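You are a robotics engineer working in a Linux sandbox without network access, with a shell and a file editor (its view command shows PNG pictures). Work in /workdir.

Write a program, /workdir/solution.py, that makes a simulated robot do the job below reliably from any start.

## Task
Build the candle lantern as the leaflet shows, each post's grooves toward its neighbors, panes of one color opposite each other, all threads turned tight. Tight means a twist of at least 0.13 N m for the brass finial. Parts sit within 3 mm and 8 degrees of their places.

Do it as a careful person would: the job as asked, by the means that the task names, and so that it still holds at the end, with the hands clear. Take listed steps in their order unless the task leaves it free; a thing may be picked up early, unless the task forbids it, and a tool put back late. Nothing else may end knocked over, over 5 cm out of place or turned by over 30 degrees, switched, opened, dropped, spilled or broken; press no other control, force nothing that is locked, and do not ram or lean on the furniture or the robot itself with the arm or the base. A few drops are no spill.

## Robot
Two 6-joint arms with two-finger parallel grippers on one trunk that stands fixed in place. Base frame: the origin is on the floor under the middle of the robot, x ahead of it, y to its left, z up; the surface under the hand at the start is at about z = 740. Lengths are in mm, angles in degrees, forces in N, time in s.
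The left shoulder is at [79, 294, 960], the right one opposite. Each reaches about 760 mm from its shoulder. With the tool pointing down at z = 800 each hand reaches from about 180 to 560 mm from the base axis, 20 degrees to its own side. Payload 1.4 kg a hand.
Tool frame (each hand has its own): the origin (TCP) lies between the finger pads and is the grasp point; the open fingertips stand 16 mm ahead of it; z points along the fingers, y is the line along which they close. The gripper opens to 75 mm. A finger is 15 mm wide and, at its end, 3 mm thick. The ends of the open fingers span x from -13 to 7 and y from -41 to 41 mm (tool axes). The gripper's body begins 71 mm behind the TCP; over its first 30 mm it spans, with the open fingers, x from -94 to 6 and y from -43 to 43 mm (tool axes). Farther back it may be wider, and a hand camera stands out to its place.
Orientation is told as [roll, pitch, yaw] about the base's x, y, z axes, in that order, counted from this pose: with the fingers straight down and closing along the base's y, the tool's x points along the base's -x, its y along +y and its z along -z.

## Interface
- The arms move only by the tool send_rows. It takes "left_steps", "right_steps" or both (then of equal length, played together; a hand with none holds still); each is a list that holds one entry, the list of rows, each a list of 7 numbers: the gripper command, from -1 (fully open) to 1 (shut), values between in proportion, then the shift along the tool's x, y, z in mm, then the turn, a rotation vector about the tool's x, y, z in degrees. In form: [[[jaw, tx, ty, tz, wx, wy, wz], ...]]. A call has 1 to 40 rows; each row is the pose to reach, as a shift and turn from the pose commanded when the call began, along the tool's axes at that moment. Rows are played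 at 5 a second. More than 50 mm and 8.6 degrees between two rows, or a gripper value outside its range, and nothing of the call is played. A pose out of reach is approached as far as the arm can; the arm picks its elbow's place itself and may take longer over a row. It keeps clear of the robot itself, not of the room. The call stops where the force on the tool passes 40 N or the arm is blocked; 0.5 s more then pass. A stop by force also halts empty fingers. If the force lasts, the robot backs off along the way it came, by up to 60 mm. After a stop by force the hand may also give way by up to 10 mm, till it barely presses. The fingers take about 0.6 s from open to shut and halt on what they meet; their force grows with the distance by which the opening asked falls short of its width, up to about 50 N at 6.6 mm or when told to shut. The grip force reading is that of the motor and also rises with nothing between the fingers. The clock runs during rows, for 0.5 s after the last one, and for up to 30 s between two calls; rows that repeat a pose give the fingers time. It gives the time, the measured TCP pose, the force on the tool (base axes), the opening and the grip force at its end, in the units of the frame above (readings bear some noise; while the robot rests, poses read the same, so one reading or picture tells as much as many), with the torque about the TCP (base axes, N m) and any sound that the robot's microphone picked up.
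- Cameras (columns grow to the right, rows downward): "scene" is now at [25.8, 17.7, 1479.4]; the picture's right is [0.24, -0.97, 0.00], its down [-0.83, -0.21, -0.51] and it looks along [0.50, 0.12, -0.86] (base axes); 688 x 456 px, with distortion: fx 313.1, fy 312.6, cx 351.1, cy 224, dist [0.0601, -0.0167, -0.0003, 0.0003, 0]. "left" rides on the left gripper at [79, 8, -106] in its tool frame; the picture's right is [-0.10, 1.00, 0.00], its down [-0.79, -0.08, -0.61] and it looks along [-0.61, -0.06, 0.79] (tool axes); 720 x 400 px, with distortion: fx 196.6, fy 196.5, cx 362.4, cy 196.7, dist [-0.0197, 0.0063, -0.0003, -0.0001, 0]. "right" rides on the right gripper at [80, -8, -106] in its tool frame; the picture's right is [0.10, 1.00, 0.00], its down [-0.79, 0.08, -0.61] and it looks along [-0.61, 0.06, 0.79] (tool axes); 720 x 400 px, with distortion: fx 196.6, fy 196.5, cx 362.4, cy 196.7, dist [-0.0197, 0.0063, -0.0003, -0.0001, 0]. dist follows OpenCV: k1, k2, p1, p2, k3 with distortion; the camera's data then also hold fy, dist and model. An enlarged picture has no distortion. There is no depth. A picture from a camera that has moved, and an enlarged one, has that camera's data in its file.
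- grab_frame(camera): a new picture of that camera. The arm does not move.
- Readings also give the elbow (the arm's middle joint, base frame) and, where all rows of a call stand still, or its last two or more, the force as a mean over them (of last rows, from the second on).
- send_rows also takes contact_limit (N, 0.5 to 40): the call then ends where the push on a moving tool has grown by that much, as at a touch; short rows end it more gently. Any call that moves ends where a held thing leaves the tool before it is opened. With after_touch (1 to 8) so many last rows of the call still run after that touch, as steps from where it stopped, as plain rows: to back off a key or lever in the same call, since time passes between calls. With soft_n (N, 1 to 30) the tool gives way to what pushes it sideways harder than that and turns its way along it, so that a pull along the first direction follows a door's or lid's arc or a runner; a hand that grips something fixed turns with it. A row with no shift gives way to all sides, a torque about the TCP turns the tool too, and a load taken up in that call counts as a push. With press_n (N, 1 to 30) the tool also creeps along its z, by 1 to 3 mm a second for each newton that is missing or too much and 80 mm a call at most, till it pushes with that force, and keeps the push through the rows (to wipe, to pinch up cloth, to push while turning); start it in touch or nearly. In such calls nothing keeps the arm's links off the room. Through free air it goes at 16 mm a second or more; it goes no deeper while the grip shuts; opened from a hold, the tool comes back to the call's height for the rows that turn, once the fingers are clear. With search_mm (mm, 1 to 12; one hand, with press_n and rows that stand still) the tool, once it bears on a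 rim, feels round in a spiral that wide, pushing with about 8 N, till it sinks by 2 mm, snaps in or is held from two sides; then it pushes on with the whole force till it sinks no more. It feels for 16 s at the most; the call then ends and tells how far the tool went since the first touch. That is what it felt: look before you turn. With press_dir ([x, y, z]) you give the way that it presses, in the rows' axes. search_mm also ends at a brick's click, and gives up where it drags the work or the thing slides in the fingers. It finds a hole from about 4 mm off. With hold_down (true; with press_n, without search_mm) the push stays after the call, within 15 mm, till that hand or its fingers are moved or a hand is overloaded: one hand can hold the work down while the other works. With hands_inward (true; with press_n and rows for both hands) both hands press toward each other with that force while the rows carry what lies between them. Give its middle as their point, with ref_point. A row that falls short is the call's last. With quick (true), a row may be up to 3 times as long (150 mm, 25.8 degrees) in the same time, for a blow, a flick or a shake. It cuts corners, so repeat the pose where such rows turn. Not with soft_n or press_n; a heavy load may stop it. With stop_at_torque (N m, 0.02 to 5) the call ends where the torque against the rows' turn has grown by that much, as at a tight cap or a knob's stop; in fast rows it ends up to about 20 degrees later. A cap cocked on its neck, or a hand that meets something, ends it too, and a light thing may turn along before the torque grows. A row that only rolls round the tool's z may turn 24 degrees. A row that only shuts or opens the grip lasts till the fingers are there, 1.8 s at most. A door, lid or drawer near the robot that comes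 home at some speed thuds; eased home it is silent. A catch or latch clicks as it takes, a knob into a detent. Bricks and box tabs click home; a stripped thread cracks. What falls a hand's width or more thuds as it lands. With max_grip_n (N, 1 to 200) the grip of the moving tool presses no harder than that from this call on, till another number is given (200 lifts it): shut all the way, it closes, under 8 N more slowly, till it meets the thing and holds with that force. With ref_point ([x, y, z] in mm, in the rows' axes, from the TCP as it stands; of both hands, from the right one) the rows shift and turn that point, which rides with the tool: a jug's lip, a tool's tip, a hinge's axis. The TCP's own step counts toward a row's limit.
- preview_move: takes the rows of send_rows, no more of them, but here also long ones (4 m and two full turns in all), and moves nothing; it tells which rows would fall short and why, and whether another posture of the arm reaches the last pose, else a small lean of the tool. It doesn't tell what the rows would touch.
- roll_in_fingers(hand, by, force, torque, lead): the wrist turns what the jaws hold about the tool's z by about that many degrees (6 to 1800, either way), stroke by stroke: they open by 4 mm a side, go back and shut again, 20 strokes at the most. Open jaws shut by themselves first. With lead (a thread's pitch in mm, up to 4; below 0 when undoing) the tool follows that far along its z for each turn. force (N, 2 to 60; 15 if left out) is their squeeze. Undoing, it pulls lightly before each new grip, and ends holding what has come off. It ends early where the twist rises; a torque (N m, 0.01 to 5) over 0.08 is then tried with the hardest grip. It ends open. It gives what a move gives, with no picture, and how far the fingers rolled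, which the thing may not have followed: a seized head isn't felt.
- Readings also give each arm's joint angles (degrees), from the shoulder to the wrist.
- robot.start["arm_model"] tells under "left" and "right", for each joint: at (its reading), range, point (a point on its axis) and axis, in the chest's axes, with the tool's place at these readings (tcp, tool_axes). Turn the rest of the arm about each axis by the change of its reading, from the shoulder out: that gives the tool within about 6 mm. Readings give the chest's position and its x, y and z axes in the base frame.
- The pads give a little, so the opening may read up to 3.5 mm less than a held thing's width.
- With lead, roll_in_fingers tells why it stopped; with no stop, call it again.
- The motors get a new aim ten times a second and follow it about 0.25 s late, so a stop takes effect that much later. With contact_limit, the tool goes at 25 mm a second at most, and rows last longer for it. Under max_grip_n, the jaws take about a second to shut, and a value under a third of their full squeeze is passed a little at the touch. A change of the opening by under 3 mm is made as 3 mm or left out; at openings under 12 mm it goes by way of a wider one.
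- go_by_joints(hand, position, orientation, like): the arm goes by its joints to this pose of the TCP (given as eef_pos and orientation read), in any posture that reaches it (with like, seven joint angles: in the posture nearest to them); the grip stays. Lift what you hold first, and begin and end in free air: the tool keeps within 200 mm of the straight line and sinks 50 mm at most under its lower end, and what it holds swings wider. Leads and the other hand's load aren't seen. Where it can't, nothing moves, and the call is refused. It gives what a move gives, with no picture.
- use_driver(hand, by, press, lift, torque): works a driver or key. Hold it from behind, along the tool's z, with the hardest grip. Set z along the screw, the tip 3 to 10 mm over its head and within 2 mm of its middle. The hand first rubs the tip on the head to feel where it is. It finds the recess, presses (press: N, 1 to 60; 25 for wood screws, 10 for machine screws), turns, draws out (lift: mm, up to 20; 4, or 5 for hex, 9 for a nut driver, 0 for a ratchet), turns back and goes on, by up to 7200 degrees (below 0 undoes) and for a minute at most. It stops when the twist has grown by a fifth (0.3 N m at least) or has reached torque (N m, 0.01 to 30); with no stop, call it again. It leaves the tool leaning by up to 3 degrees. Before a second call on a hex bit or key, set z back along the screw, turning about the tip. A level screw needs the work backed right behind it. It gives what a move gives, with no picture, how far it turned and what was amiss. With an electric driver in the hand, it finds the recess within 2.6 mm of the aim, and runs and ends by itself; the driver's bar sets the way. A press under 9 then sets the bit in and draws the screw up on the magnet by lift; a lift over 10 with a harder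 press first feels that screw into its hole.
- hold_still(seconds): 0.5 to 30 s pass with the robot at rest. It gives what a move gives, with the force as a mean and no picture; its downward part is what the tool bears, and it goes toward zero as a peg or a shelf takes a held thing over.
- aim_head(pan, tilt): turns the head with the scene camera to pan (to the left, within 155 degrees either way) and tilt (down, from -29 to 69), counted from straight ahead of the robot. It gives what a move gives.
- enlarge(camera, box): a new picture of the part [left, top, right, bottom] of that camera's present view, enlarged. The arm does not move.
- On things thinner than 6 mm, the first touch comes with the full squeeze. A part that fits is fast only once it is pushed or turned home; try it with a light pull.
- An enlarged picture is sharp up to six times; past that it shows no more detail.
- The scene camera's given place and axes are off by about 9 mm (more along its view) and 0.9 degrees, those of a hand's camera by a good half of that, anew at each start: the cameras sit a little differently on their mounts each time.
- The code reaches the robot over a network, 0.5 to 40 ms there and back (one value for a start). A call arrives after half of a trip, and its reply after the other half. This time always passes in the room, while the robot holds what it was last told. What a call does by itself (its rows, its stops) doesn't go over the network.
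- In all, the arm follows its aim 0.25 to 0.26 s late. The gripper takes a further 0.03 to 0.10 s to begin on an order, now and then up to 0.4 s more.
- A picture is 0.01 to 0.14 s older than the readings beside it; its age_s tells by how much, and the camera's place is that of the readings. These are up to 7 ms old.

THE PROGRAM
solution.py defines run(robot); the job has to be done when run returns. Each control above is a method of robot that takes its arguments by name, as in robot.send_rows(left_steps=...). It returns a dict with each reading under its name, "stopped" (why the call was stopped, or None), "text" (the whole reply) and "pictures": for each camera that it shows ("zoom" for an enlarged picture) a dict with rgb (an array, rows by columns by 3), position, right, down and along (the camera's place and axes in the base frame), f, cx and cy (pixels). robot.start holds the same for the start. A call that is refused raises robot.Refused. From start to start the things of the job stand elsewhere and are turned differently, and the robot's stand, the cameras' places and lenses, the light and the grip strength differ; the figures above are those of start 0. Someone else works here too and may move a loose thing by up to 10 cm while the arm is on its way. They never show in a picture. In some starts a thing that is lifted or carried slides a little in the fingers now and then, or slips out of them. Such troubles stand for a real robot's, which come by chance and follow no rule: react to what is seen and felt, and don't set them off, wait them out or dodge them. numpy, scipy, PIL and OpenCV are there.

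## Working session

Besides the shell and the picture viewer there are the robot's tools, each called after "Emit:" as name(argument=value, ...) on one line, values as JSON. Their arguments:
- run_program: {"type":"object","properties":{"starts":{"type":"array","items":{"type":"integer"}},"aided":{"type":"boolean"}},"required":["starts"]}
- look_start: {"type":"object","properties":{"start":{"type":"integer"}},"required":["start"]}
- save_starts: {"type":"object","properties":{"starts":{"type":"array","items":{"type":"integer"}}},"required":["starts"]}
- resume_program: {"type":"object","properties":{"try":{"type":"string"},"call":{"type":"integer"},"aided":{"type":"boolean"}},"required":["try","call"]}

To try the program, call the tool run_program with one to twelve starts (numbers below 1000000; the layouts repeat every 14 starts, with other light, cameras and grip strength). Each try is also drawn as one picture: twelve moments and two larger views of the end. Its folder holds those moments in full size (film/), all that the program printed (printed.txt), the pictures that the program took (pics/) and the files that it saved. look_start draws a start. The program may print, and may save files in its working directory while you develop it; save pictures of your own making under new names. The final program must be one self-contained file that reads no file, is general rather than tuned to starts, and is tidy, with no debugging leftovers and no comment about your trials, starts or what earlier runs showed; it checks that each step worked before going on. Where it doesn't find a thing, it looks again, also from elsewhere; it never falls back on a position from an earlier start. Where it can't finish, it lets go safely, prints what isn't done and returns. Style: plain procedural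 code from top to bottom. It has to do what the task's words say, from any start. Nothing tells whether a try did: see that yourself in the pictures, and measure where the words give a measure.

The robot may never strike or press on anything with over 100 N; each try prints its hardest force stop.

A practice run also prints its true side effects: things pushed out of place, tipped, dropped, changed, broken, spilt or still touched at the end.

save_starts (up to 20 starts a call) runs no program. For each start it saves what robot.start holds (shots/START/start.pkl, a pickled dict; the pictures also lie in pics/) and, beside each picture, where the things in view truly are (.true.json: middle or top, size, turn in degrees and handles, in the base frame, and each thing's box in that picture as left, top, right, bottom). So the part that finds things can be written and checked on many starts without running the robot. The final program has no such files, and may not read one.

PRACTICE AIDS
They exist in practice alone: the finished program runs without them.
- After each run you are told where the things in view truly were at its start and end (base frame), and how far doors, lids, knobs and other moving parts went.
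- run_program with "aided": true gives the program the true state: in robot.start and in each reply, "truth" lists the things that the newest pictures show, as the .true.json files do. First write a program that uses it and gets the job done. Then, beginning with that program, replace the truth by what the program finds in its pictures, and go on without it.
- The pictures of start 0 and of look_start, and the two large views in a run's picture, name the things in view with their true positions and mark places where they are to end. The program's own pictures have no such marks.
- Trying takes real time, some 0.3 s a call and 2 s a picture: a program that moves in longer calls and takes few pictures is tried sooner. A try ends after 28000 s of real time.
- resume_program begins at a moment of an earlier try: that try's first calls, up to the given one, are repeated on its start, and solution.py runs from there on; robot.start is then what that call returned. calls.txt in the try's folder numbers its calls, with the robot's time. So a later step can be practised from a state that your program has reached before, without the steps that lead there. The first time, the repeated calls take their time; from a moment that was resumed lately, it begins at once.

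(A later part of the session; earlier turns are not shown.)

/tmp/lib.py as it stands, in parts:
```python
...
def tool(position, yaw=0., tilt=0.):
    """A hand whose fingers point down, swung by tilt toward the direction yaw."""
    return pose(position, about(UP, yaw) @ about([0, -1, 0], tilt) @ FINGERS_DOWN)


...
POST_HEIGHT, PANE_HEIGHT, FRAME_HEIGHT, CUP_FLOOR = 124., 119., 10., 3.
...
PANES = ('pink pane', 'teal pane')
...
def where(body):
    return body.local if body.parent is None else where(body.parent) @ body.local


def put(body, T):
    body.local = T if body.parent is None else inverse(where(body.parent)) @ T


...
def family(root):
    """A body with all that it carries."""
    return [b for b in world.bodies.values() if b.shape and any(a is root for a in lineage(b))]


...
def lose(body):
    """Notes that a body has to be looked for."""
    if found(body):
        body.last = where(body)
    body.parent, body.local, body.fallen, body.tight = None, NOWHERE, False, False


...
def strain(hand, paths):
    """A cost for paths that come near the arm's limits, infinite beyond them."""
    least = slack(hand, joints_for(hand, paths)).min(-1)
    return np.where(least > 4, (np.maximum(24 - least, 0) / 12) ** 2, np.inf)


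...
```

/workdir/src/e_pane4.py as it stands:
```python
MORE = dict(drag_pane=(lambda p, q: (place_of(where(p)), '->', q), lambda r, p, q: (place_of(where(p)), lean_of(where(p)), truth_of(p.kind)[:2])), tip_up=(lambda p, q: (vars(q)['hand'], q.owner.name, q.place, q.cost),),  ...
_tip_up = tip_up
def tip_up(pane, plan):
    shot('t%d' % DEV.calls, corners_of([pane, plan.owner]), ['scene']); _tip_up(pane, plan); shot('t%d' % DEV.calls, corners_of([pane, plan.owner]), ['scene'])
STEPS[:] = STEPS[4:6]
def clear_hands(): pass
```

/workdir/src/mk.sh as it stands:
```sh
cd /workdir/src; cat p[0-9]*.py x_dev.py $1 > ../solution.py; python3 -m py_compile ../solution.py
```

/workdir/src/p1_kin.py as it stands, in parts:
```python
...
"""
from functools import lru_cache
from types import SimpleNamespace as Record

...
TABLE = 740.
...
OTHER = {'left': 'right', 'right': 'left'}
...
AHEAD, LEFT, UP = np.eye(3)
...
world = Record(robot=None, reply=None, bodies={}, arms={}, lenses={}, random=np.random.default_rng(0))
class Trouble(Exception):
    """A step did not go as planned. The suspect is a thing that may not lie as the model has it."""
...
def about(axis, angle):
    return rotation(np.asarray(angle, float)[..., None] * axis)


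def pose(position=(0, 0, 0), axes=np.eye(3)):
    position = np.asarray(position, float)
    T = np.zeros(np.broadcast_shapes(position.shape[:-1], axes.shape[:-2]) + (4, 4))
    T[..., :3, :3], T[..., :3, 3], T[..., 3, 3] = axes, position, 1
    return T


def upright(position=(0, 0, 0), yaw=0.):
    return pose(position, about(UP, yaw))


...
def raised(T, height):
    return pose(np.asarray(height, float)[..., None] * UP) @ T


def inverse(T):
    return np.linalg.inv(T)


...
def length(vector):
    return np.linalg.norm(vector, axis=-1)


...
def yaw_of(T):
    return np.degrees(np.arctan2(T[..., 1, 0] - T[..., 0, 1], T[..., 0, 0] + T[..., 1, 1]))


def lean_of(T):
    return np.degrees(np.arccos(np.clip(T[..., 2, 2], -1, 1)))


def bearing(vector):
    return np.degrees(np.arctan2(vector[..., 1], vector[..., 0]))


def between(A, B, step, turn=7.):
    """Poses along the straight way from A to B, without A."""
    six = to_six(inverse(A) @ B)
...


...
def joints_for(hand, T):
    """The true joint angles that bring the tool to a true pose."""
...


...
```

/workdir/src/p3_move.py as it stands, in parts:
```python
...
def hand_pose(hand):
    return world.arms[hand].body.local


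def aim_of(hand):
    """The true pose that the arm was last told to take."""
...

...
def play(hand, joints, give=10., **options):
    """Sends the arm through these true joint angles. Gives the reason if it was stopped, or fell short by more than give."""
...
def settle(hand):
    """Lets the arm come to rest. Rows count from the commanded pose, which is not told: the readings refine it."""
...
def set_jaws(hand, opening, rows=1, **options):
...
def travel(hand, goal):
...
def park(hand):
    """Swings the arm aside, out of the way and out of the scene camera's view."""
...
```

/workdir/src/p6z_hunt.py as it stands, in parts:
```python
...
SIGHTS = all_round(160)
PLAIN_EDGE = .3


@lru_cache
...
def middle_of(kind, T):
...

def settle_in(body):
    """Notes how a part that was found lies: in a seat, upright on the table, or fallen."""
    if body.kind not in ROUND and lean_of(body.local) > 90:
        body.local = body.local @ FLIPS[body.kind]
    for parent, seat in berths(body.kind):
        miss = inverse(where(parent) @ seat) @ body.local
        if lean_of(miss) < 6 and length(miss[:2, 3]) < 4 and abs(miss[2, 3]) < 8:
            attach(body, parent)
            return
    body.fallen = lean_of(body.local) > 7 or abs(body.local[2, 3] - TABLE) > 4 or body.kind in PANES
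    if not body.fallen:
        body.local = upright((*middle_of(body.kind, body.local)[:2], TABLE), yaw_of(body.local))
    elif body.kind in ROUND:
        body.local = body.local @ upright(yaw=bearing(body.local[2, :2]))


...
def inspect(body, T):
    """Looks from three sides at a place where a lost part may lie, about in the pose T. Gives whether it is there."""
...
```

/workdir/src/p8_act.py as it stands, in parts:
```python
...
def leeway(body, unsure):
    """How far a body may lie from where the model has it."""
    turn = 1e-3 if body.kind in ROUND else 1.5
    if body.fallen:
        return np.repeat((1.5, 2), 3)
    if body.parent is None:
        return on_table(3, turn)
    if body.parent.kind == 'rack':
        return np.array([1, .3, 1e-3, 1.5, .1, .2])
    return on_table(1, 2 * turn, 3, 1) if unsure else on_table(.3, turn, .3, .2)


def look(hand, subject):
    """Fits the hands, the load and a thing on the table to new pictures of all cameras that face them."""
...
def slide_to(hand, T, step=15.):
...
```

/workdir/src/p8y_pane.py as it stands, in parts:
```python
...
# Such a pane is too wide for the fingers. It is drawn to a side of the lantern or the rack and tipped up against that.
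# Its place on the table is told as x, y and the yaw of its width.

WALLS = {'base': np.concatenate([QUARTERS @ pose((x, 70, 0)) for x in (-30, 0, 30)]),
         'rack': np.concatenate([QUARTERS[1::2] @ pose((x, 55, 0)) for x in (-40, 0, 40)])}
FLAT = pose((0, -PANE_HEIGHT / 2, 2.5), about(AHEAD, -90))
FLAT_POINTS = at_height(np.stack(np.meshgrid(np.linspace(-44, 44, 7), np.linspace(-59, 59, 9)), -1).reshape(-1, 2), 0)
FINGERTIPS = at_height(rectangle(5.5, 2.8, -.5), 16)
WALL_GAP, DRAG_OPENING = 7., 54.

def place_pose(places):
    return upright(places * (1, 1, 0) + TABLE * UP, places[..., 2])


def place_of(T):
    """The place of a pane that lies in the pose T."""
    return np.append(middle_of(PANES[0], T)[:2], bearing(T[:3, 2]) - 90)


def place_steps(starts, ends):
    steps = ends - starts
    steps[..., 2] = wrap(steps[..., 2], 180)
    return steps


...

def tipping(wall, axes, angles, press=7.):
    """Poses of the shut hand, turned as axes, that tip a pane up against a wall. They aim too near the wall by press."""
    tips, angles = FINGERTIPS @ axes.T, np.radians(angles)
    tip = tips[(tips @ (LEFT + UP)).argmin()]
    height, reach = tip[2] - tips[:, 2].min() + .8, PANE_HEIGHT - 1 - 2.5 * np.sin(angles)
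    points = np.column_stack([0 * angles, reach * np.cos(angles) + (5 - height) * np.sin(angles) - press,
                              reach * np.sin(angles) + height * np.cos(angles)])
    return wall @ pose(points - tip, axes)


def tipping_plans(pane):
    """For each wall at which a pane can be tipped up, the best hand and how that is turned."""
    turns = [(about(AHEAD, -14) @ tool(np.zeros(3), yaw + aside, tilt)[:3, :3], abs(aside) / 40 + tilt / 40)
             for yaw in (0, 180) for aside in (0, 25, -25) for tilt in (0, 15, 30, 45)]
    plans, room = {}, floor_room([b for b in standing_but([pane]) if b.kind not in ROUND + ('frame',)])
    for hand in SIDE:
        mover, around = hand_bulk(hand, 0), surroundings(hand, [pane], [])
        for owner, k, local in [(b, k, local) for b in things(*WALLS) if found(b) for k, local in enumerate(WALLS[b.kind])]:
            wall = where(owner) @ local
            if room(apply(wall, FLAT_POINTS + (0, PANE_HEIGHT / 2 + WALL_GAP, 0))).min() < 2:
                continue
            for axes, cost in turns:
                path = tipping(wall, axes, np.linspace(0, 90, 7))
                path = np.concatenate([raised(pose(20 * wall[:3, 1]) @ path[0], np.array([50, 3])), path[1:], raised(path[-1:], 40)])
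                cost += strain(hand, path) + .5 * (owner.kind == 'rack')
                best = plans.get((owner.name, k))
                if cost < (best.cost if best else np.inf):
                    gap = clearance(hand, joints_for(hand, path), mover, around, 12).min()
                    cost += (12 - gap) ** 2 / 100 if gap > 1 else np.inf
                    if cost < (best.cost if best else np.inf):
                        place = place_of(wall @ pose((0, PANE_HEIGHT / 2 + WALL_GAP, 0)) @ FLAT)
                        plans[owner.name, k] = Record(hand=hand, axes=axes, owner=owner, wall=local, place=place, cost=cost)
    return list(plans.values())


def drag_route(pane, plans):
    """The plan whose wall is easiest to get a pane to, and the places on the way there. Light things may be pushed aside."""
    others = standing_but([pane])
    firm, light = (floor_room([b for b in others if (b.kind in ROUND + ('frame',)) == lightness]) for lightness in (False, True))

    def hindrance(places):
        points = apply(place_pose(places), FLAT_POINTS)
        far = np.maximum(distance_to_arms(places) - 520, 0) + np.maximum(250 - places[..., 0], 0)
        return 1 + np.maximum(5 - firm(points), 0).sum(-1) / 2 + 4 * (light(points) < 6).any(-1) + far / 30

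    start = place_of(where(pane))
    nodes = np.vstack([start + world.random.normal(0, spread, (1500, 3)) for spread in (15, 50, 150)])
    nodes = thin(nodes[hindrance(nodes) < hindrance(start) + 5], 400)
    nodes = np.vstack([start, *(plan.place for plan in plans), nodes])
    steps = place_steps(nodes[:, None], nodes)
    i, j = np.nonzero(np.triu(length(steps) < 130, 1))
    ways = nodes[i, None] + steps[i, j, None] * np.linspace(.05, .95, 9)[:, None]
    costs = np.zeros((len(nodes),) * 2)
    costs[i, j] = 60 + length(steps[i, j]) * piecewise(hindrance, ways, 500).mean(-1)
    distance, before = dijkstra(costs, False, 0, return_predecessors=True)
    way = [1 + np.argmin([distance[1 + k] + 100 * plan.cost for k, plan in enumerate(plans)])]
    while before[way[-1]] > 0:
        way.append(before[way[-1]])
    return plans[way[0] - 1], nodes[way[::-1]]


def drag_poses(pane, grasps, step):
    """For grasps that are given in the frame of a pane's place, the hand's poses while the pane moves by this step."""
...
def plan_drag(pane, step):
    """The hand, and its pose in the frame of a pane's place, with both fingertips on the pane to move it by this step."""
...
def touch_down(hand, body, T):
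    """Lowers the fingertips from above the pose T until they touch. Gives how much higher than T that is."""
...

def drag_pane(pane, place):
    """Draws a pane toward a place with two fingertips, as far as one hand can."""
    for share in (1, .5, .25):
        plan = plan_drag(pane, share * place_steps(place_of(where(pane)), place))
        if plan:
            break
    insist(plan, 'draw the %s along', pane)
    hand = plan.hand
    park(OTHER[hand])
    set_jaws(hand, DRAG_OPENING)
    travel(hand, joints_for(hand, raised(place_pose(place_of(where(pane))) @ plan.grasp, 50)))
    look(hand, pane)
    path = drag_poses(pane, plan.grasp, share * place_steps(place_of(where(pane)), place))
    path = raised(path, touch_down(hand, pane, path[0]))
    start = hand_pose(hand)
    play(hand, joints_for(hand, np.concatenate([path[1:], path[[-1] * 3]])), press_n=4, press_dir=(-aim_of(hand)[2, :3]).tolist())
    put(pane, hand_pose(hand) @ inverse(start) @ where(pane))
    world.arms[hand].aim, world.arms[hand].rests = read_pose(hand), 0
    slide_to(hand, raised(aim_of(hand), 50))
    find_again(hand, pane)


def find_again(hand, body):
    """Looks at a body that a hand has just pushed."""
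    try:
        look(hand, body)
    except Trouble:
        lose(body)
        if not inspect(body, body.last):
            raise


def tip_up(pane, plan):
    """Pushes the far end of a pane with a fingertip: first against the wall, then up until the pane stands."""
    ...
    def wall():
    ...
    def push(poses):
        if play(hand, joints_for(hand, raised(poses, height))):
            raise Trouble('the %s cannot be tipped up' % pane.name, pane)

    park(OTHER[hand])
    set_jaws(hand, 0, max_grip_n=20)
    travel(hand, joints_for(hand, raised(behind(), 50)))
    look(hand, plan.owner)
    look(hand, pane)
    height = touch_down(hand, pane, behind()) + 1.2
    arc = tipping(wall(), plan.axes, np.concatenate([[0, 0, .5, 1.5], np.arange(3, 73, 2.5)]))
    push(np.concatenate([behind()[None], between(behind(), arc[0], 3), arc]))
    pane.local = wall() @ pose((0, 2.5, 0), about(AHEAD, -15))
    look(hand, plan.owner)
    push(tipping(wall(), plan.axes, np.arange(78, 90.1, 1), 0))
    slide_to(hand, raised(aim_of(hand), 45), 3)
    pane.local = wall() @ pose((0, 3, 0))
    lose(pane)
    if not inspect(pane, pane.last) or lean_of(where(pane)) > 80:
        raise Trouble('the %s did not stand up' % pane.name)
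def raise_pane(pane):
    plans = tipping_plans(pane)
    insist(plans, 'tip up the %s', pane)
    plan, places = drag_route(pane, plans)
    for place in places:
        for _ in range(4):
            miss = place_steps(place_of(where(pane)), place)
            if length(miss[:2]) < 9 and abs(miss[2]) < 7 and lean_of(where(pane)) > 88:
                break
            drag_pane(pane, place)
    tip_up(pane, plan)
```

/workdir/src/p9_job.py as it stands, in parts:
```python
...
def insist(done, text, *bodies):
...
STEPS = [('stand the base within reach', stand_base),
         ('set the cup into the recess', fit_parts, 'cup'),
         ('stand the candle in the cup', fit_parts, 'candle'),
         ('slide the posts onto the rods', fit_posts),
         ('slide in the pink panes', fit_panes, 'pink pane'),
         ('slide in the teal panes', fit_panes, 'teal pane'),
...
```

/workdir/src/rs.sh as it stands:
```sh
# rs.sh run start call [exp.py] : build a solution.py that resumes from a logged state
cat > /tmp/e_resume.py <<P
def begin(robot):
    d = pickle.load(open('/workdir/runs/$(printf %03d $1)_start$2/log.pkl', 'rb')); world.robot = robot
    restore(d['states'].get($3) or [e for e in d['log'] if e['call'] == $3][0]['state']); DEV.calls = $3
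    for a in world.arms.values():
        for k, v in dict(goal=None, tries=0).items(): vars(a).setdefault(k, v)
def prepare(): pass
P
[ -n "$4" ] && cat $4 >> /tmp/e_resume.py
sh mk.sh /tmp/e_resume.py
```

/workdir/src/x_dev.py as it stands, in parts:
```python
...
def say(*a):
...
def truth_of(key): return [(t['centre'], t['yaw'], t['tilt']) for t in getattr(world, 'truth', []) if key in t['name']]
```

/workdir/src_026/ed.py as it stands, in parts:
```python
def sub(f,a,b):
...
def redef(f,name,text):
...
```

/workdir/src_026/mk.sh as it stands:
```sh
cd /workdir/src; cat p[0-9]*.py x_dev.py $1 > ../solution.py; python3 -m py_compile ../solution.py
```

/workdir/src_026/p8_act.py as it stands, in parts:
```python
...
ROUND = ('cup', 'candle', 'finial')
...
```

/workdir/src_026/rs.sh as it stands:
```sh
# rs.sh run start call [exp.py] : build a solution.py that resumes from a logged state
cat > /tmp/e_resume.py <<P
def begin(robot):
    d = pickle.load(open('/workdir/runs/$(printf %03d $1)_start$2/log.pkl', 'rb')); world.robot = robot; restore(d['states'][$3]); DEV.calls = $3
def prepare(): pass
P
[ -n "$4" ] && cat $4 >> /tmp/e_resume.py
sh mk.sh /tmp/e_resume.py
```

```bash
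cd /workdir/src; python3 - <<'EOF'
from ed import *
f='p8y_pane.py'
redef(f,'drag_pane','''
def drag_pane(pane, place):
    """Draws a pane toward a place with two fingertips, as far as one hand can. The arm gives way, so it aims beyond."""
    for share in (1, .5, .25):
        plan = plan_drag(pane, share * place_steps(place_of(where(pane)), place))
        if plan:
            break
    insist(plan, 'draw the %s along', pane)
    hand = plan.hand

    def level_move(A, B):
        return upright(B[:3, 3] * (1, 1, 0), yaw_of(B @ inverse(A))) @ pose(-A[:3, 3] * (1, 1, 0))

    park(OTHER[hand])
    set_jaws(hand, DRAG_OPENING)
    travel(hand, joints_for(hand, raised(place_pose(place_of(where(pane))) @ plan.grasp, 50)))
    look(hand, pane)
    path = drag_poses(pane, plan.grasp, share * place_steps(place_of(where(pane)), place))
    path = raised(path, touch_down(hand, pane, path[0]))
    start, end = hand_pose(hand), path[-1]
    for _ in range(5):
        stopped = play(hand, joints_for(hand, path), 35, press_n=4, press_dir=(-aim_of(hand)[2, :3]).tolist())
        lag = level_move(hand_pose(hand), end)
        if stopped or (length((end - hand_pose(hand))[:2, 3]) < 3.5 and abs(yaw_of(lag)) < 2.5):
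            break
        path = between(aim_of(hand), lag @ aim_of(hand), 5, 3)
    put(pane, level_move(start, hand_pose(hand)) @ where(pane))
    eased = level_move(aim_of(hand), hand_pose(hand)) @ aim_of(hand)
    play(hand, joints_for(hand, raised(eased, np.array([0, 0, 5, 10, 20, 35, 50]))), 35)
    world.arms[hand].rests = 0
    settle(hand)
    find_again(hand, pane)
''')
redef(f,'find_again','''
def find_again(hand, body):
    """Looks for a part that a hand has just pushed."""
    if lies_flat(body):
        with suppress(Trouble):
            return look(hand, body)
    lose(body)
    if not inspect(body, body.last):
        raise Trouble('the %s is not where it was pushed' % body.name)
''')
sub('p1_kin.py','from functools import lru_cache\n','from contextlib import suppress\nfrom functools import lru_cache\n')
sub(f,'def tipping(wall, axes, angles, press=7.):','def tipping(wall, axes, angles, press):')
sub(f,'path = tipping(wall, axes, np.linspace(0, 90, 7))','path = tipping(wall, axes, np.linspace(0, 90, 7), 0)')
sub(f,"cost += strain(hand, path) + .5 * (owner.kind == 'rack')","cost += strain(hand, path) + (owner.kind == 'rack') * (5 - len(family(owner))) ** 2 / 2")
sub(f,"[distance[1 + k] + 100 * plan.cost for","[distance[1 + k] + 100 * plan.cost + world.random.uniform(0, 60) for")
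sub(f,"if play(hand, joints_for(hand, raised(poses, height))):","if play(hand, joints_for(hand, raised(poses, height)), 25):")
sub(f,"""    arc = tipping(wall(), plan.axes, np.concatenate([[0, 0, .5, 1.5], np.arange(3, 73, 2.5)]))
""","""    angles = np.concatenate([[0, 0, .5, 1.5], np.arange(3, 71, 2.5)])
    arc = tipping(wall(), plan.axes, angles, 13 - angles / 12)
""")
sub(f,"""            if length(miss[:2]) < 9 and abs(miss[2]) < 7 and lean_of(where(pane)) > 88:
""","""            if length(miss[:2]) < 10 and abs(miss[2]) < 7 and lies_flat(pane):
""")
s=open(f).read()
i=s.index('def place_pose'); j=s.index('def place_steps')
moved=s[i:j]; s=s[:i]+s[j:]
s=s.replace("FLAT = pose((0, -PANE_HEIGHT / 2, 2.5), about(AHEAD, -90))\n","").replace("# Its place on the table is told as x, y and the yaw of its width.\n","")
open(f,'w').write(s)
sub('p6z_hunt.py','def settle_in(body):','''def place_pose(places):
    return upright(places * (1, 1, 0) + TABLE * UP, places[..., 2])


def place_of(T):
    """The place of a pane that lies in the pose T: x, y and the yaw of its width."""
    return np.append(middle_of(PANES[0], T)[:2], bearing(T[:3, 2]) - 90)


def lies_flat(body):
    return body.kind in PANES and abs(where(body)[2, 1]) > .9993 and middle_of(body.kind, where(body))[2] < TABLE + 5.5


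def settle_in(body):''')
sub('p6z_hunt.py','''    elif body.kind in ROUND:
        body.local = body.local @ upright(yaw=bearing(body.local[2, :2]))
''','''    elif lies_flat(body):
        body.local = place_pose(place_of(body.local)) @ FLAT
    elif body.kind in ROUND:
        body.local = body.local @ upright(yaw=bearing(body.local[2, :2]))
''')
sub('p6z_hunt.py','PLAIN_EDGE = .3\n','PLAIN_EDGE = .3\nFLAT = pose((0, -PANE_HEIGHT / 2, 2.5), about(AHEAD, -90))\n')
sub('p8_act.py','''    if body.fallen:
        return np.repeat((1.5, 2), 3)
''','''    if lies_flat(body):
        return np.array([3, 1e-3, 3, 1e-3, 2, 1e-3])
    if body.fallen:
        return np.repeat((1.5, 2), 3)
''')
EOF
sh rs.sh 28 64 539 e_pane4.py
```

```text
(no output)
```

Emit:
resume_program(try="028_start64", call=539, aided=true)

```text
start 64: the program ran to its end; ended at 2433 s after 1003 calls; force stops 0; side effects: none; picture: runs/039_start64/film.png
truly, at the start (base frame, mm): lantern base middle [452.0, -3.0, 820.0], turned 28.0 degrees; grooved post middle [484.0, -216.0, 814.0], turned -135.0 degrees; grooved post middle [449.0, -251.0, 814.0], turned -135.0 degrees; grooved post middle [414.0, -286.0, 814.0], turned -135.0 degrees; grooved post middle [378.0, -322.0, 814.0], turned -135.0 degrees; candle cup middle [527.0, 169.0, 749.0], turned -65.0 degrees; pillar candle middle [589.0, 97.0, 774.0], turned -176.0 degrees; pink pane middle [676.0, 180.0, 808.0], turned -137.0 degrees; teal pane middle [737.0, 114.0, 808.0], turned -137.0 degrees; pink pane middle [710.0, 143.0, 808.0], turned -137.0 degrees; teal pane middle [771.0, 77.0, 808.0], turned -137.0 degrees; top frame middle [630.0, -103.0, 745.0], turned -137.0 degrees; brass finial middle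 [549.0, -263.0, 752.0], turned -54.0 degrees; brass finial middle [309.0, -297.0, 752.0], turned 71.0 degrees; brass finial middle [354.0, -241.0, 752.0], turned -80.0 degrees; brass finial middle [367.0, -88.0, 752.0], turned 34.0 degrees
truly, at the end (base frame, mm): lantern base middle [391.0, -19.0, 820.0], turned 0.0 degrees; grooved post middle [341.0, 31.0, 818.0], turned -91.0 degrees; grooved post middle [341.0, -69.0, 818.0], turned 0.0 degrees; grooved post middle [441.0, 31.0, 818.0], turned 178.0 degrees; grooved post middle [441.0, -69.0, 818.0], turned 91.0 degrees; candle cup middle [392.0, -18.0, 765.0], turned -155.0 degrees; pillar candle middle [391.0, -19.0, 794.0], turned 147.0 degrees; pink pane middle [441.0, -19.0, 820.0], turned 91.0 degrees; teal pane middle [692.0, 127.0, 808.0], turned 179.0 degrees; pink pane middle [579.0, 148.0, 742.0], turned -91.0 degrees; teal pane middle [691.0, 74.0, 808.0], turned 179.0 degrees; top frame middle [630.0, -103.0, 745.0], turned -137.0 degrees; brass finial middle [549.0, -263.0, 752.0], turned -54.0 degrees; brass finial middle [309.0, -297.0, 752.0], turned 71.0 degrees; brass finial middle [354.0, -241.0, 752.0], turned -80.0 degrees; brass finial middle [305.0, -156.0, 752.0], turned 33.0 degrees
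Trying again: the pane 1 did not stand up
Trying again: the pane 1 did not stand up
Trying again: the pane 1 did not stand up
Trying again: the pane 1 did not stand up
Trying again: the pane 1 did not stand up
Trying again: the pane 1 did not stand up
Trying again: the pane 1 did not stand up
Trying again: the pane 1 did not stand up
Trying again: the pane 1 did not stand up
Trying again: the pane 1 did not stand up
Trying again: the pane 1 did not stand up
Giving up: the pane 1 did not stand up. Not done: slide in the pink panes; slide in the teal panes.
```

```bash
cd /workdir/src; grep -v "feel_way\|touch  \|likeliest\|watch\|find_lost" ../runs/039_start64/trace.txt | cut -c1-170 | head -60
```

```text
 539  710s persist fit_panes 
 539  710s drag_pane [550.6   3.5 -47.4] -> [532.1  -3.2 -31.5]
 544  726s   look r n2 pane 1 0.96/286 drift 0.7/0.1 off 1.8 at [507.  -36.4 740.7 -80.   35.  -38.7]
 548  731s   touch_down 2.5
 559  746s   recognise pane 1 True [535.9  -1.2 742.5] lean 90 fallen None score 1.84 TRUE [([536.0, -2.0, 742.0], 137.0, 90)]
 559  746s   drag_pane [535.9  -1.2 -43.6] 89.99999999999999 [([441.0, -19.0, 820.0], 90.0, 0), ([536.0, -2.0, 742.0], 137.0, 90)]
 559  746s drag_pane [535.9  -1.2 -43.6] -> [532.1  -3.2 -31.5]
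 565  759s   look l n2 pane 1 0.77/335 drift 1.6/0.4 off 0.6 at [494.9 -44.1 742.5 -85.2  34.2 -34.2]
 569  765s   touch_down 1.7
 575  770s   look l n2 pane 1 0.80/328 drift 1.7/0.5 off 0.1 at [497.1 -51.3 742.5 -85.5  33.  -33. ]
 575  770s   drag_pane [537.1  -7.2 -42.2] 90.00084998731087 [([441.0, -19.0, 820.0], 90.0, 0), ([538.0, -7.0, 742.0], 139.0, 90)]
 575  770s drag_pane [537.1  -7.2 -42.2] -> [532.1  -3.2 -31.5]
 581  785s   look r n2 pane 1 0.82/318 drift 1.8/0.5 off 1.0 at [497.1 -51.1 742.5 -85.5  33.  -33. ]
 585  791s   touch_down 1.8
 593  798s   look r n2 pane 1 0.94/303 drift 0.8/0.9 off 0.1 at [493.6 -50.2 742.5 -85.6  32.7 -32.7]
 593  798s   drag_pane [533.2  -5.8 -41.7] 90.00161127919961 [([441.0, -19.0, 820.0], 90.0, 0), ([534.0, -6.0, 742.0], 139.0, 90)]
 593  798s drag_pane [533.2  -5.8 -41.7] -> [532.1  -3.2 -31.5]
 599  814s   look l n2 pane 1 0.79/330 drift 1.0/0.4 off 1.5 at [494.1 -50.5 742.5 -85.7  32.6 -32.6]
 603  820s   touch_down 0.5
 611  828s   look l n2 pane 1 0.60/329 drift 2.0/0.3 off 0.0 at [498.8 -51.5 742.5 -86.1  30.8 -30.8]
 611  828s   drag_pane [536.6  -5.5 -39.4] 90.0018609187683 [([441.0, -19.0, 820.0], 90.0, 0), ([538.0, -6.0, 742.0], 140.0, 90)]
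 611  828s drag_pane [536.6  -5.5 -39.4] -> [498.   88.3  38. ]
 616  832s   look l n2 pane 1 0.77/239 drift 2.0/0.1 off 1.1 at [498.6 -51.1 742.5 -85.9  31.5 -31.5]
 620  838s   touch_down 0.5
 627  849s   look TROUBLE the pane 1 is not where it was
 634  861s   recognise pane 1 True [505.5  76.9 742.5] lean 90 fallen None score 1.80 TRUE [([505.0, 76.0, 742.0], -178.0, 90)]
 634  861s   drag_pane [505.5  76.9   2.1] 89.99999999999999 [([441.0, -19.0, 820.0], 90.0, 0), ([505.0, 76.0, 742.0], -178.0, 90)]
 634  861s drag_pane [505.5  76.9   2.1] -> [498.   88.3  38. ]
 640  873s   look l n2 pane 1 0.86/417 drift 1.4/0.4 off 1.8 at [506.4  17.4 742.5 -90.   -1.5   1.5]
 644  880s   touch_down 1.6
 652  888s   look l n2 pane 1 0.84/418 drift 0.9/0.4 off 0.0 at [511.5  33.2 742.5 -89.8  -7.7   7.7]
 652  888s   drag_pane [501.4  91.8   9.8] 90.0010742962098 [([441.0, -19.0, 820.0], 91.0, 0), ([502.0, 91.0, 742.0], -170.0, 90)]
 652  888s drag_pane [501.4  91.8   9.8] -> [498.   88.3  38. ]
 657  892s   look l n2 pane 1 0.80/380 drift 1.9/0.2 off 0.5 at [511.4  33.1 742.5 -89.8  -7.6   7.6]
 661  898s   touch_down 1.3
 668  905s   look l n2 pane 1 0.76/438 drift 2.3/0.5 off 0.0 at [517.6  21.8 742.5 -89.7  -8.8   8.8]
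 668  905s   drag_pane [506.   80.2  11.2] 89.99773297221132 [([441.0, -19.0, 820.0], 91.0, 0), ([506.0, 79.0, 742.0], -168.0, 90)]
 668  905s drag_pane [506.   80.2  11.2] -> [498.   88.3  38. ]
 673  910s   look l n2 pane 1 0.78/351 drift 2.2/0.3 off 1.1 at [517.4  21.8 742.5 -89.7  -8.8   8.8]
 677  916s   touch_down 1.6
 683  922s   look l n2 pane 1 0.90/431 drift 2.0/0.6 off 0.1 at [517.6  21.8 742.5 -89.7  -8.9   8.9]
 683  922s   drag_pane [505.9  80.2  11.4] 89.99705006184263 [([441.0, -19.0, 820.0], 91.0, 0), ([506.0, 79.0, 742.0], -168.0, 90)]
 683  922s drag_pane [505.9  80.2  11.4] -> [ 505.3  153.6 -259.3]
 688  925s   look l n2 pane 1 0.82/415 drift 1.4/0.4 off 0.5 at [517.5  21.8 742.5 -89.7  -8.8   8.8]
 692  932s   touch_down 1.6
 699  942s   look TROUBLE the pane 1 is not where it was
 706  955s   recognise pane 1 True [478.1 153.3 742.5] lean 90 fallen None score 1.82 TRUE [([477.0, 153.0, 742.0], -152.0, 90)]
 706  955s   drag_pane [ 478.1  153.3 -153. ] 89.99999999999999 [([441.0, -19.0, 820.0], 91.0, 0), ([477.0, 153.0, 742.0], -152.0, 90)]
 706  955s drag_pane [ 478.1  153.3 -153. ] -> [ 505.3  153.6 -259.3]
 712  968s   look l n2 pane 1 0.83/410 drift 0.4/0.4 off 1.1 at [ 450.   206.2  742.5  -27.2  112.1 -112.1]
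 716  975s   touch_down 0.0
 724  985s   look TROUBLE the pane 1 is not where it was
 731  996s   recognise pane 1 True [499.3 160.1 742.5] lean 90 fallen None score 2.45 TRUE [([499.0, 160.0, 742.0], -133.0, 90)]
 731  996s   drag_pane [ 499.3  160.1 -133.7] 89.99999999999999 [([441.0, -19.0, 820.0], 91.0, 0), ([499.0, 160.0, 742.0], -133.0, 90)]
 731  996s drag_pane [ 499.3  160.1 -133.7] -> [ 505.3  153.6 -259.3]
 737 1009s   look l n2 pane 1 0.79/404 drift 0.5/0.3 off 1.0 at [455.4 201.8 742.5 -43.   99.8 -99.8]
 741 1015s   touch_down 1.0
 749 1024s   look TROUBLE the pane 1 is not where it was
 756 1035s   recognise pane 1 True [500.7 164.7 742.5] lean 90 fallen None score 2.16 TRUE [([499.0, 164.0, 742.0], -130.0, 90)]
 756 1035s   drag_pane [ 500.7  164.7 -130.6] 89.99999999999999 [([441.0, -19.0, 820.0], 91.0, 0), ([499.0, 164.0, 742.0], -130.0, 90)]
```

```bash
cd /workdir/src; cat > e_pane3.py <<'EOF'
def exp():
    pane = world.bodies['pane 1']
    plans = tipping_plans(pane); plan = min(plans, key=lambda p: length(place_steps(place_of(where(pane)), p.place))); hand = plan.hand; arm = world.arms[hand]
    def wall():
        T = where(plan.owner) @ plan.wall
        return T @ pose((middle_of(pane.kind, inverse(T) @ where(pane))[0], 0, 0))
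    for lean, yaw, tilt, press, up in ((14, 180, 15, 13, 1.2), (14, 180, 0, 13, 1.2), (14, 180, 15, 13, 2.5), (8, 180, 15, 13, 1.2), (14, 205, 15, 13, 1.2), (14, 155, 15, 13, 1.2)):
        axes = about(AHEAD, -lean) @ tool(np.zeros(3), yaw, tilt)[:3, :3]
        b = lambda: tipping(wall(), axes, [0], -(middle_of(pane.kind, inverse(wall()) @ where(pane))[1] - PANE_HEIGHT / 2) - 6)[0]
        if not strain(hand, b()[None]) < 9: say('skip'); continue
        slide_to(hand, raised(b(), 40)); look(hand, plan.owner); look(hand, pane)
        h = touch_down(hand, pane, b()) + up
        arc = tipping(wall(), axes, np.concatenate([[0, 0, .5, 1, 1.5, 2, 3, 4, 6, 8, 12, 16]]), press)
        way = raised(np.concatenate([b()[None], between(b(), arc[0], 3), arc]), h); say('TRY', lean, yaw, tilt, press, up, 'h %.1f' % h)
        for part in [way[:-10]] + np.split(way[-10:], 5):
            play(hand, joints_for(hand, part), 40); say('   P', arm.force, (inverse(wall()) @ hand_pose(hand))[:3, 3], (inverse(wall()) @ aim_of(hand))[:3, 3], [t for t in truth_of('pink') if t[2] > 9][:1], truth_of('teal')[:1])
        play(hand, joints_for(hand, way[::-1]), 40); slide_to(hand, raised(aim_of(hand), 40)); put(pane, wall() @ pose((0, 57, 0)) @ FLAT)
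STEPS[:] = [('x', exp)]
def persist(step): step()
def clear_hands(): pass
EOF
sh rs.sh 35 64 865 e_pane3.py
```

```text
(no output)
```

Emit:
resume_program(try="035_start64", call=865, aided=true)

```text
start 64: the program ran to its end; ended at 1364 s after 68 calls; force stops 0; side effects: lantern pane is still touched; picture: runs/040_start64/film.png
truly, at the start (base frame, mm): lantern base middle [452.0, -3.0, 820.0], turned 28.0 degrees; grooved post middle [484.0, -216.0, 814.0], turned -135.0 degrees; grooved post middle [449.0, -251.0, 814.0], turned -135.0 degrees; grooved post middle [414.0, -286.0, 814.0], turned -135.0 degrees; grooved post middle [378.0, -322.0, 814.0], turned -135.0 degrees; candle cup middle [527.0, 169.0, 749.0], turned -65.0 degrees; pillar candle middle [589.0, 97.0, 774.0], turned -176.0 degrees; pink pane middle [676.0, 180.0, 808.0], turned -137.0 degrees; teal pane middle [737.0, 114.0, 808.0], turned -137.0 degrees; pink pane middle [710.0, 143.0, 808.0], turned -137.0 degrees; teal pane middle [771.0, 77.0, 808.0], turned -137.0 degrees; top frame middle [630.0, -103.0, 745.0], turned -137.0 degrees; brass finial middle [549.0, -263.0, 752.0], turned -54.0 degrees; brass finial middle [309.0, -297.0, 752.0], turned 71.0 degrees; brass finial middle [354.0, -241.0, 752.0], turned -80.0 degrees; brass finial middle [367.0, -88.0, 752.0], turned 34.0 degrees
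truly, at the end (base frame, mm): lantern base middle [396.0, -24.0, 820.0], turned -4.0 degrees; grooved post middle [349.0, 29.0, 818.0], turned -95.0 degrees; grooved post middle [343.0, -71.0, 818.0], turned -3.0 degrees; grooved post middle [449.0, 22.0, 818.0], turned 179.0 degrees; grooved post middle [443.0, -78.0, 818.0], turned 87.0 degrees; candle cup middle [397.0, -24.0, 765.0], turned -159.0 degrees; pillar candle middle [396.0, -25.0, 794.0], turned 143.0 degrees; pink pane middle [446.0, -28.0, 820.0], turned 86.0 degrees; teal pane middle [646.0, 126.0, 808.0], turned -166.0 degrees; pink pane middle [504.0, 141.0, 742.0], turned 104.0 degrees; teal pane middle [659.0, 74.0, 808.0], turned -166.0 degrees; top frame middle [630.0, -103.0, 745.0], turned -137.0 degrees; brass finial middle [549.0, -263.0, 752.0], turned -54.0 degrees; brass finial middle [309.0, -297.0, 752.0], turned 71.0 degrees; brass finial middle [354.0, -241.0, 752.0], turned -80.0 degrees; brass finial middle [305.0, -156.0, 752.0], turned 33.0 degrees
Giving up: something is in the way of the fingers at the pane 1. Not done: x.
```

```bash
cd /workdir/src; grep "TRY\|TROU\|CRASH\|  P\|skip" ../runs/040_start64/trace.txt | cut -c1-200
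```

```text
 876 1299s TRY 14 180 15 13 1.2 h 0.6
 877 1302s    P [-3.6 -0.2  3.2] [  1.  120.9  17. ] [ -0.7 111.8  18.4] [([520.0, 146.0, 742.0], 105.0, 90)] [([643.0, 125.0, 808.0], -166.0, 5)]
 878 1303s    P [-1.   0.1 -0.4] [ -0.2 118.9  18.8] [ -0.7 111.8  20.4] [([522.0, 146.0, 742.0], 105.0, 90)] [([645.0, 126.0, 808.0], -165.0, 5)]
 879 1304s    P [-0.7  0.6 -0.7] [ -0.  118.7  19.2] [ -0.7 111.7  22.5] [([522.0, 146.0, 742.0], 105.0, 90)] [([645.0, 126.0, 808.0], -165.0, 5)]
 880 1305s    P [-1.  -0.5 -1.3] [  0.  118.5  22.9] [ -0.7 111.5  26.6] [([522.0, 146.0, 744.0], 105.0, 88)] [([645.0, 126.0, 808.0], -165.0, 5)]
 881 1306s    P [-0.8  0.8 -1.1] [  0.1 117.6  31.3] [ -0.7 110.7  34.7] [([523.0, 146.0, 748.0], 105.0, 84)] [([645.0, 126.0, 808.0], -165.0, 5)]
 882 1306s    P [-0.3  0.   0. ] [ -1.9 109.3  48.4] [ -0.7 107.3  50.6] [([524.0, 147.0, 742.0], 104.0, 90)] [([646.0, 126.0, 808.0], -166.0, 5)]
 895 1322s TRY 14 180 0 13 1.2 h 6.3
 896 1324s    P [-1.4  0.5  0.4] [  6.5 112.3  23.6] [  6.  111.6  23.3] [([506.0, 142.0, 742.0], 104.0, 90)] [([646.0, 126.0, 808.0], -166.0, 5)]
 897 1325s    P [ 0.1 -0.5 -0.3] [  6.3 111.5  24.9] [  6.  111.6  25.4] [([506.0, 142.0, 742.0], 104.0, 90)] [([646.0, 126.0, 808.0], -166.0, 5)]
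 898 1326s    P [-0.1  0.6  0.4] [  7.5 112.1  25.4] [  6.  111.5  27.4] [([506.0, 142.0, 742.0], 104.0, 90)] [([646.0, 126.0, 808.0], -166.0, 5)]
 899 1327s    P [-0.7  0.1  0.1] [  7.9 111.3  29.4] [  6.  111.3  31.5] [([506.0, 142.0, 742.0], 104.0, 90)] [([646.0, 126.0, 808.0], -166.0, 5)]
 900 1328s    P [ 0.2 -0.5 -0.9] [  8.4 110.7  37.7] [  6.  110.5  39.7] [([506.0, 142.0, 742.0], 104.0, 90)] [([646.0, 126.0, 808.0], -166.0, 5)]
 901 1329s    P [-0.4 -0.4 -1.7] [  8.2 107.1  54.1] [  6.  107.1  55.6] [([506.0, 142.0, 742.0], 104.0, 90)] [([646.0, 126.0, 808.0], -166.0, 5)]
 914 1344s TRY 14 180 15 13 2.5 h 7.8
 915 1346s    P [-0.9  0.   1. ] [ -0.8 111.6  25.9] [ -0.7 111.8  25.5] [([504.0, 141.0, 742.0], 104.0, 90)] [([646.0, 126.0, 808.0], -166.0, 5)]
 916 1347s    P [ 0.  -0.2  0.5] [ -1.  111.5  27. ] [ -0.7 111.8  27.6] [([504.0, 141.0, 742.0], 104.0, 90)] [([646.0, 126.0, 808.0], -166.0, 5)]
 917 1348s    P [-0.3 -0.2 -1.2] [ -0.5 111.6  28.1] [ -0.7 111.7  29.6] [([504.0, 141.0, 742.0], 104.0, 90)] [([646.0, 126.0, 808.0], -166.0, 5)]
 918 1349s    P [ 0.8 -1.4 -0.4] [ -0.8 110.6  32.4] [ -0.7 111.5  33.7] [([504.0, 141.0, 742.0], 104.0, 90)] [([646.0, 126.0, 808.0], -166.0, 5)]
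 919 1350s    P [ 0.6  0.3 -0.5] [  0.2 110.8  40.5] [ -0.7 110.7  41.9] [([504.0, 141.0, 742.0], 104.0, 90)] [([646.0, 126.0, 808.0], -166.0, 5)]
 920 1351s    P [-0.7 -0.4 -0.4] [ -0.  107.7  56.5] [ -0.7 107.3  57.8] [([504.0, 141.0, 742.0], 104.0, 90)] [([646.0, 126.0, 808.0], -166.0, 5)]
 933 1364s   persist TROUBLE something is in the way of the fingers at the pane 1
```

```bash
cd /workdir; wc -l src/*.py; ls runs | tail -20
```

```text
    40 src/e_drop.py
     6 src/e_pane0.py
    19 src/e_pane1.py
    19 src/e_pane2.py
    20 src/e_pane3.py
     6 src/e_pane4.py
    22 src/e_prev.py
    15 src/e_settle.py
    21 src/e_survey.py
    28 src/e_turn.py
     7 src/ed.py
    47 src/fake.py
   229 src/p1_kin.py
   251 src/p2_shapes.py
   295 src/p3_move.py
   318 src/p4_see.py
   253 src/p5_find.py
    92 src/p6_cal.py
   299 src/p6z_hunt.py
   184 src/p7_plan.py
   259 src/p8_act.py
   219 src/p8y_pane.py
    90 src/p8z_turn.py
   291 src/p9_job.py
     7 src/plan_view.py
     5 src/sv.py
    33 src/t_a.py
    26 src/t_b.py
    56 src/t_c.py
    59 src/t_c2.py
    56 src/t_c3.py
    18 src/t_d.py
    11 src/t_e.py
     4 src/t_f.py
    21 src/t_g.py
    13 src/t_h.py
     9 src/t_i.py
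    13 src/t_j.py
    17 src/t_k.py
    27 src/t_l.py
    20 src/t_m.py
    30 src/t_n.py
    11 src/t_o.py
    13 src/t_p.py
    15 src/t_q.py
    14 src/t_r.py
    19 src/t_s.py
    22 src/t_t.py
     4 src/t_u.py
    25 src/t_v.py
    16 src/t_w.py
     7 src/t_x.py
   130 src/x_dev.py
  3731 total
027_start75
027_start76
027_start77
027_start78
027_start79
027_start80
027_start81
028_start64
029_start84
030_start84
031_start84
032_start84
033_start84
034_start84
035_start64
036_start64
037_start64
038_start84
039_start64
040_start64
```

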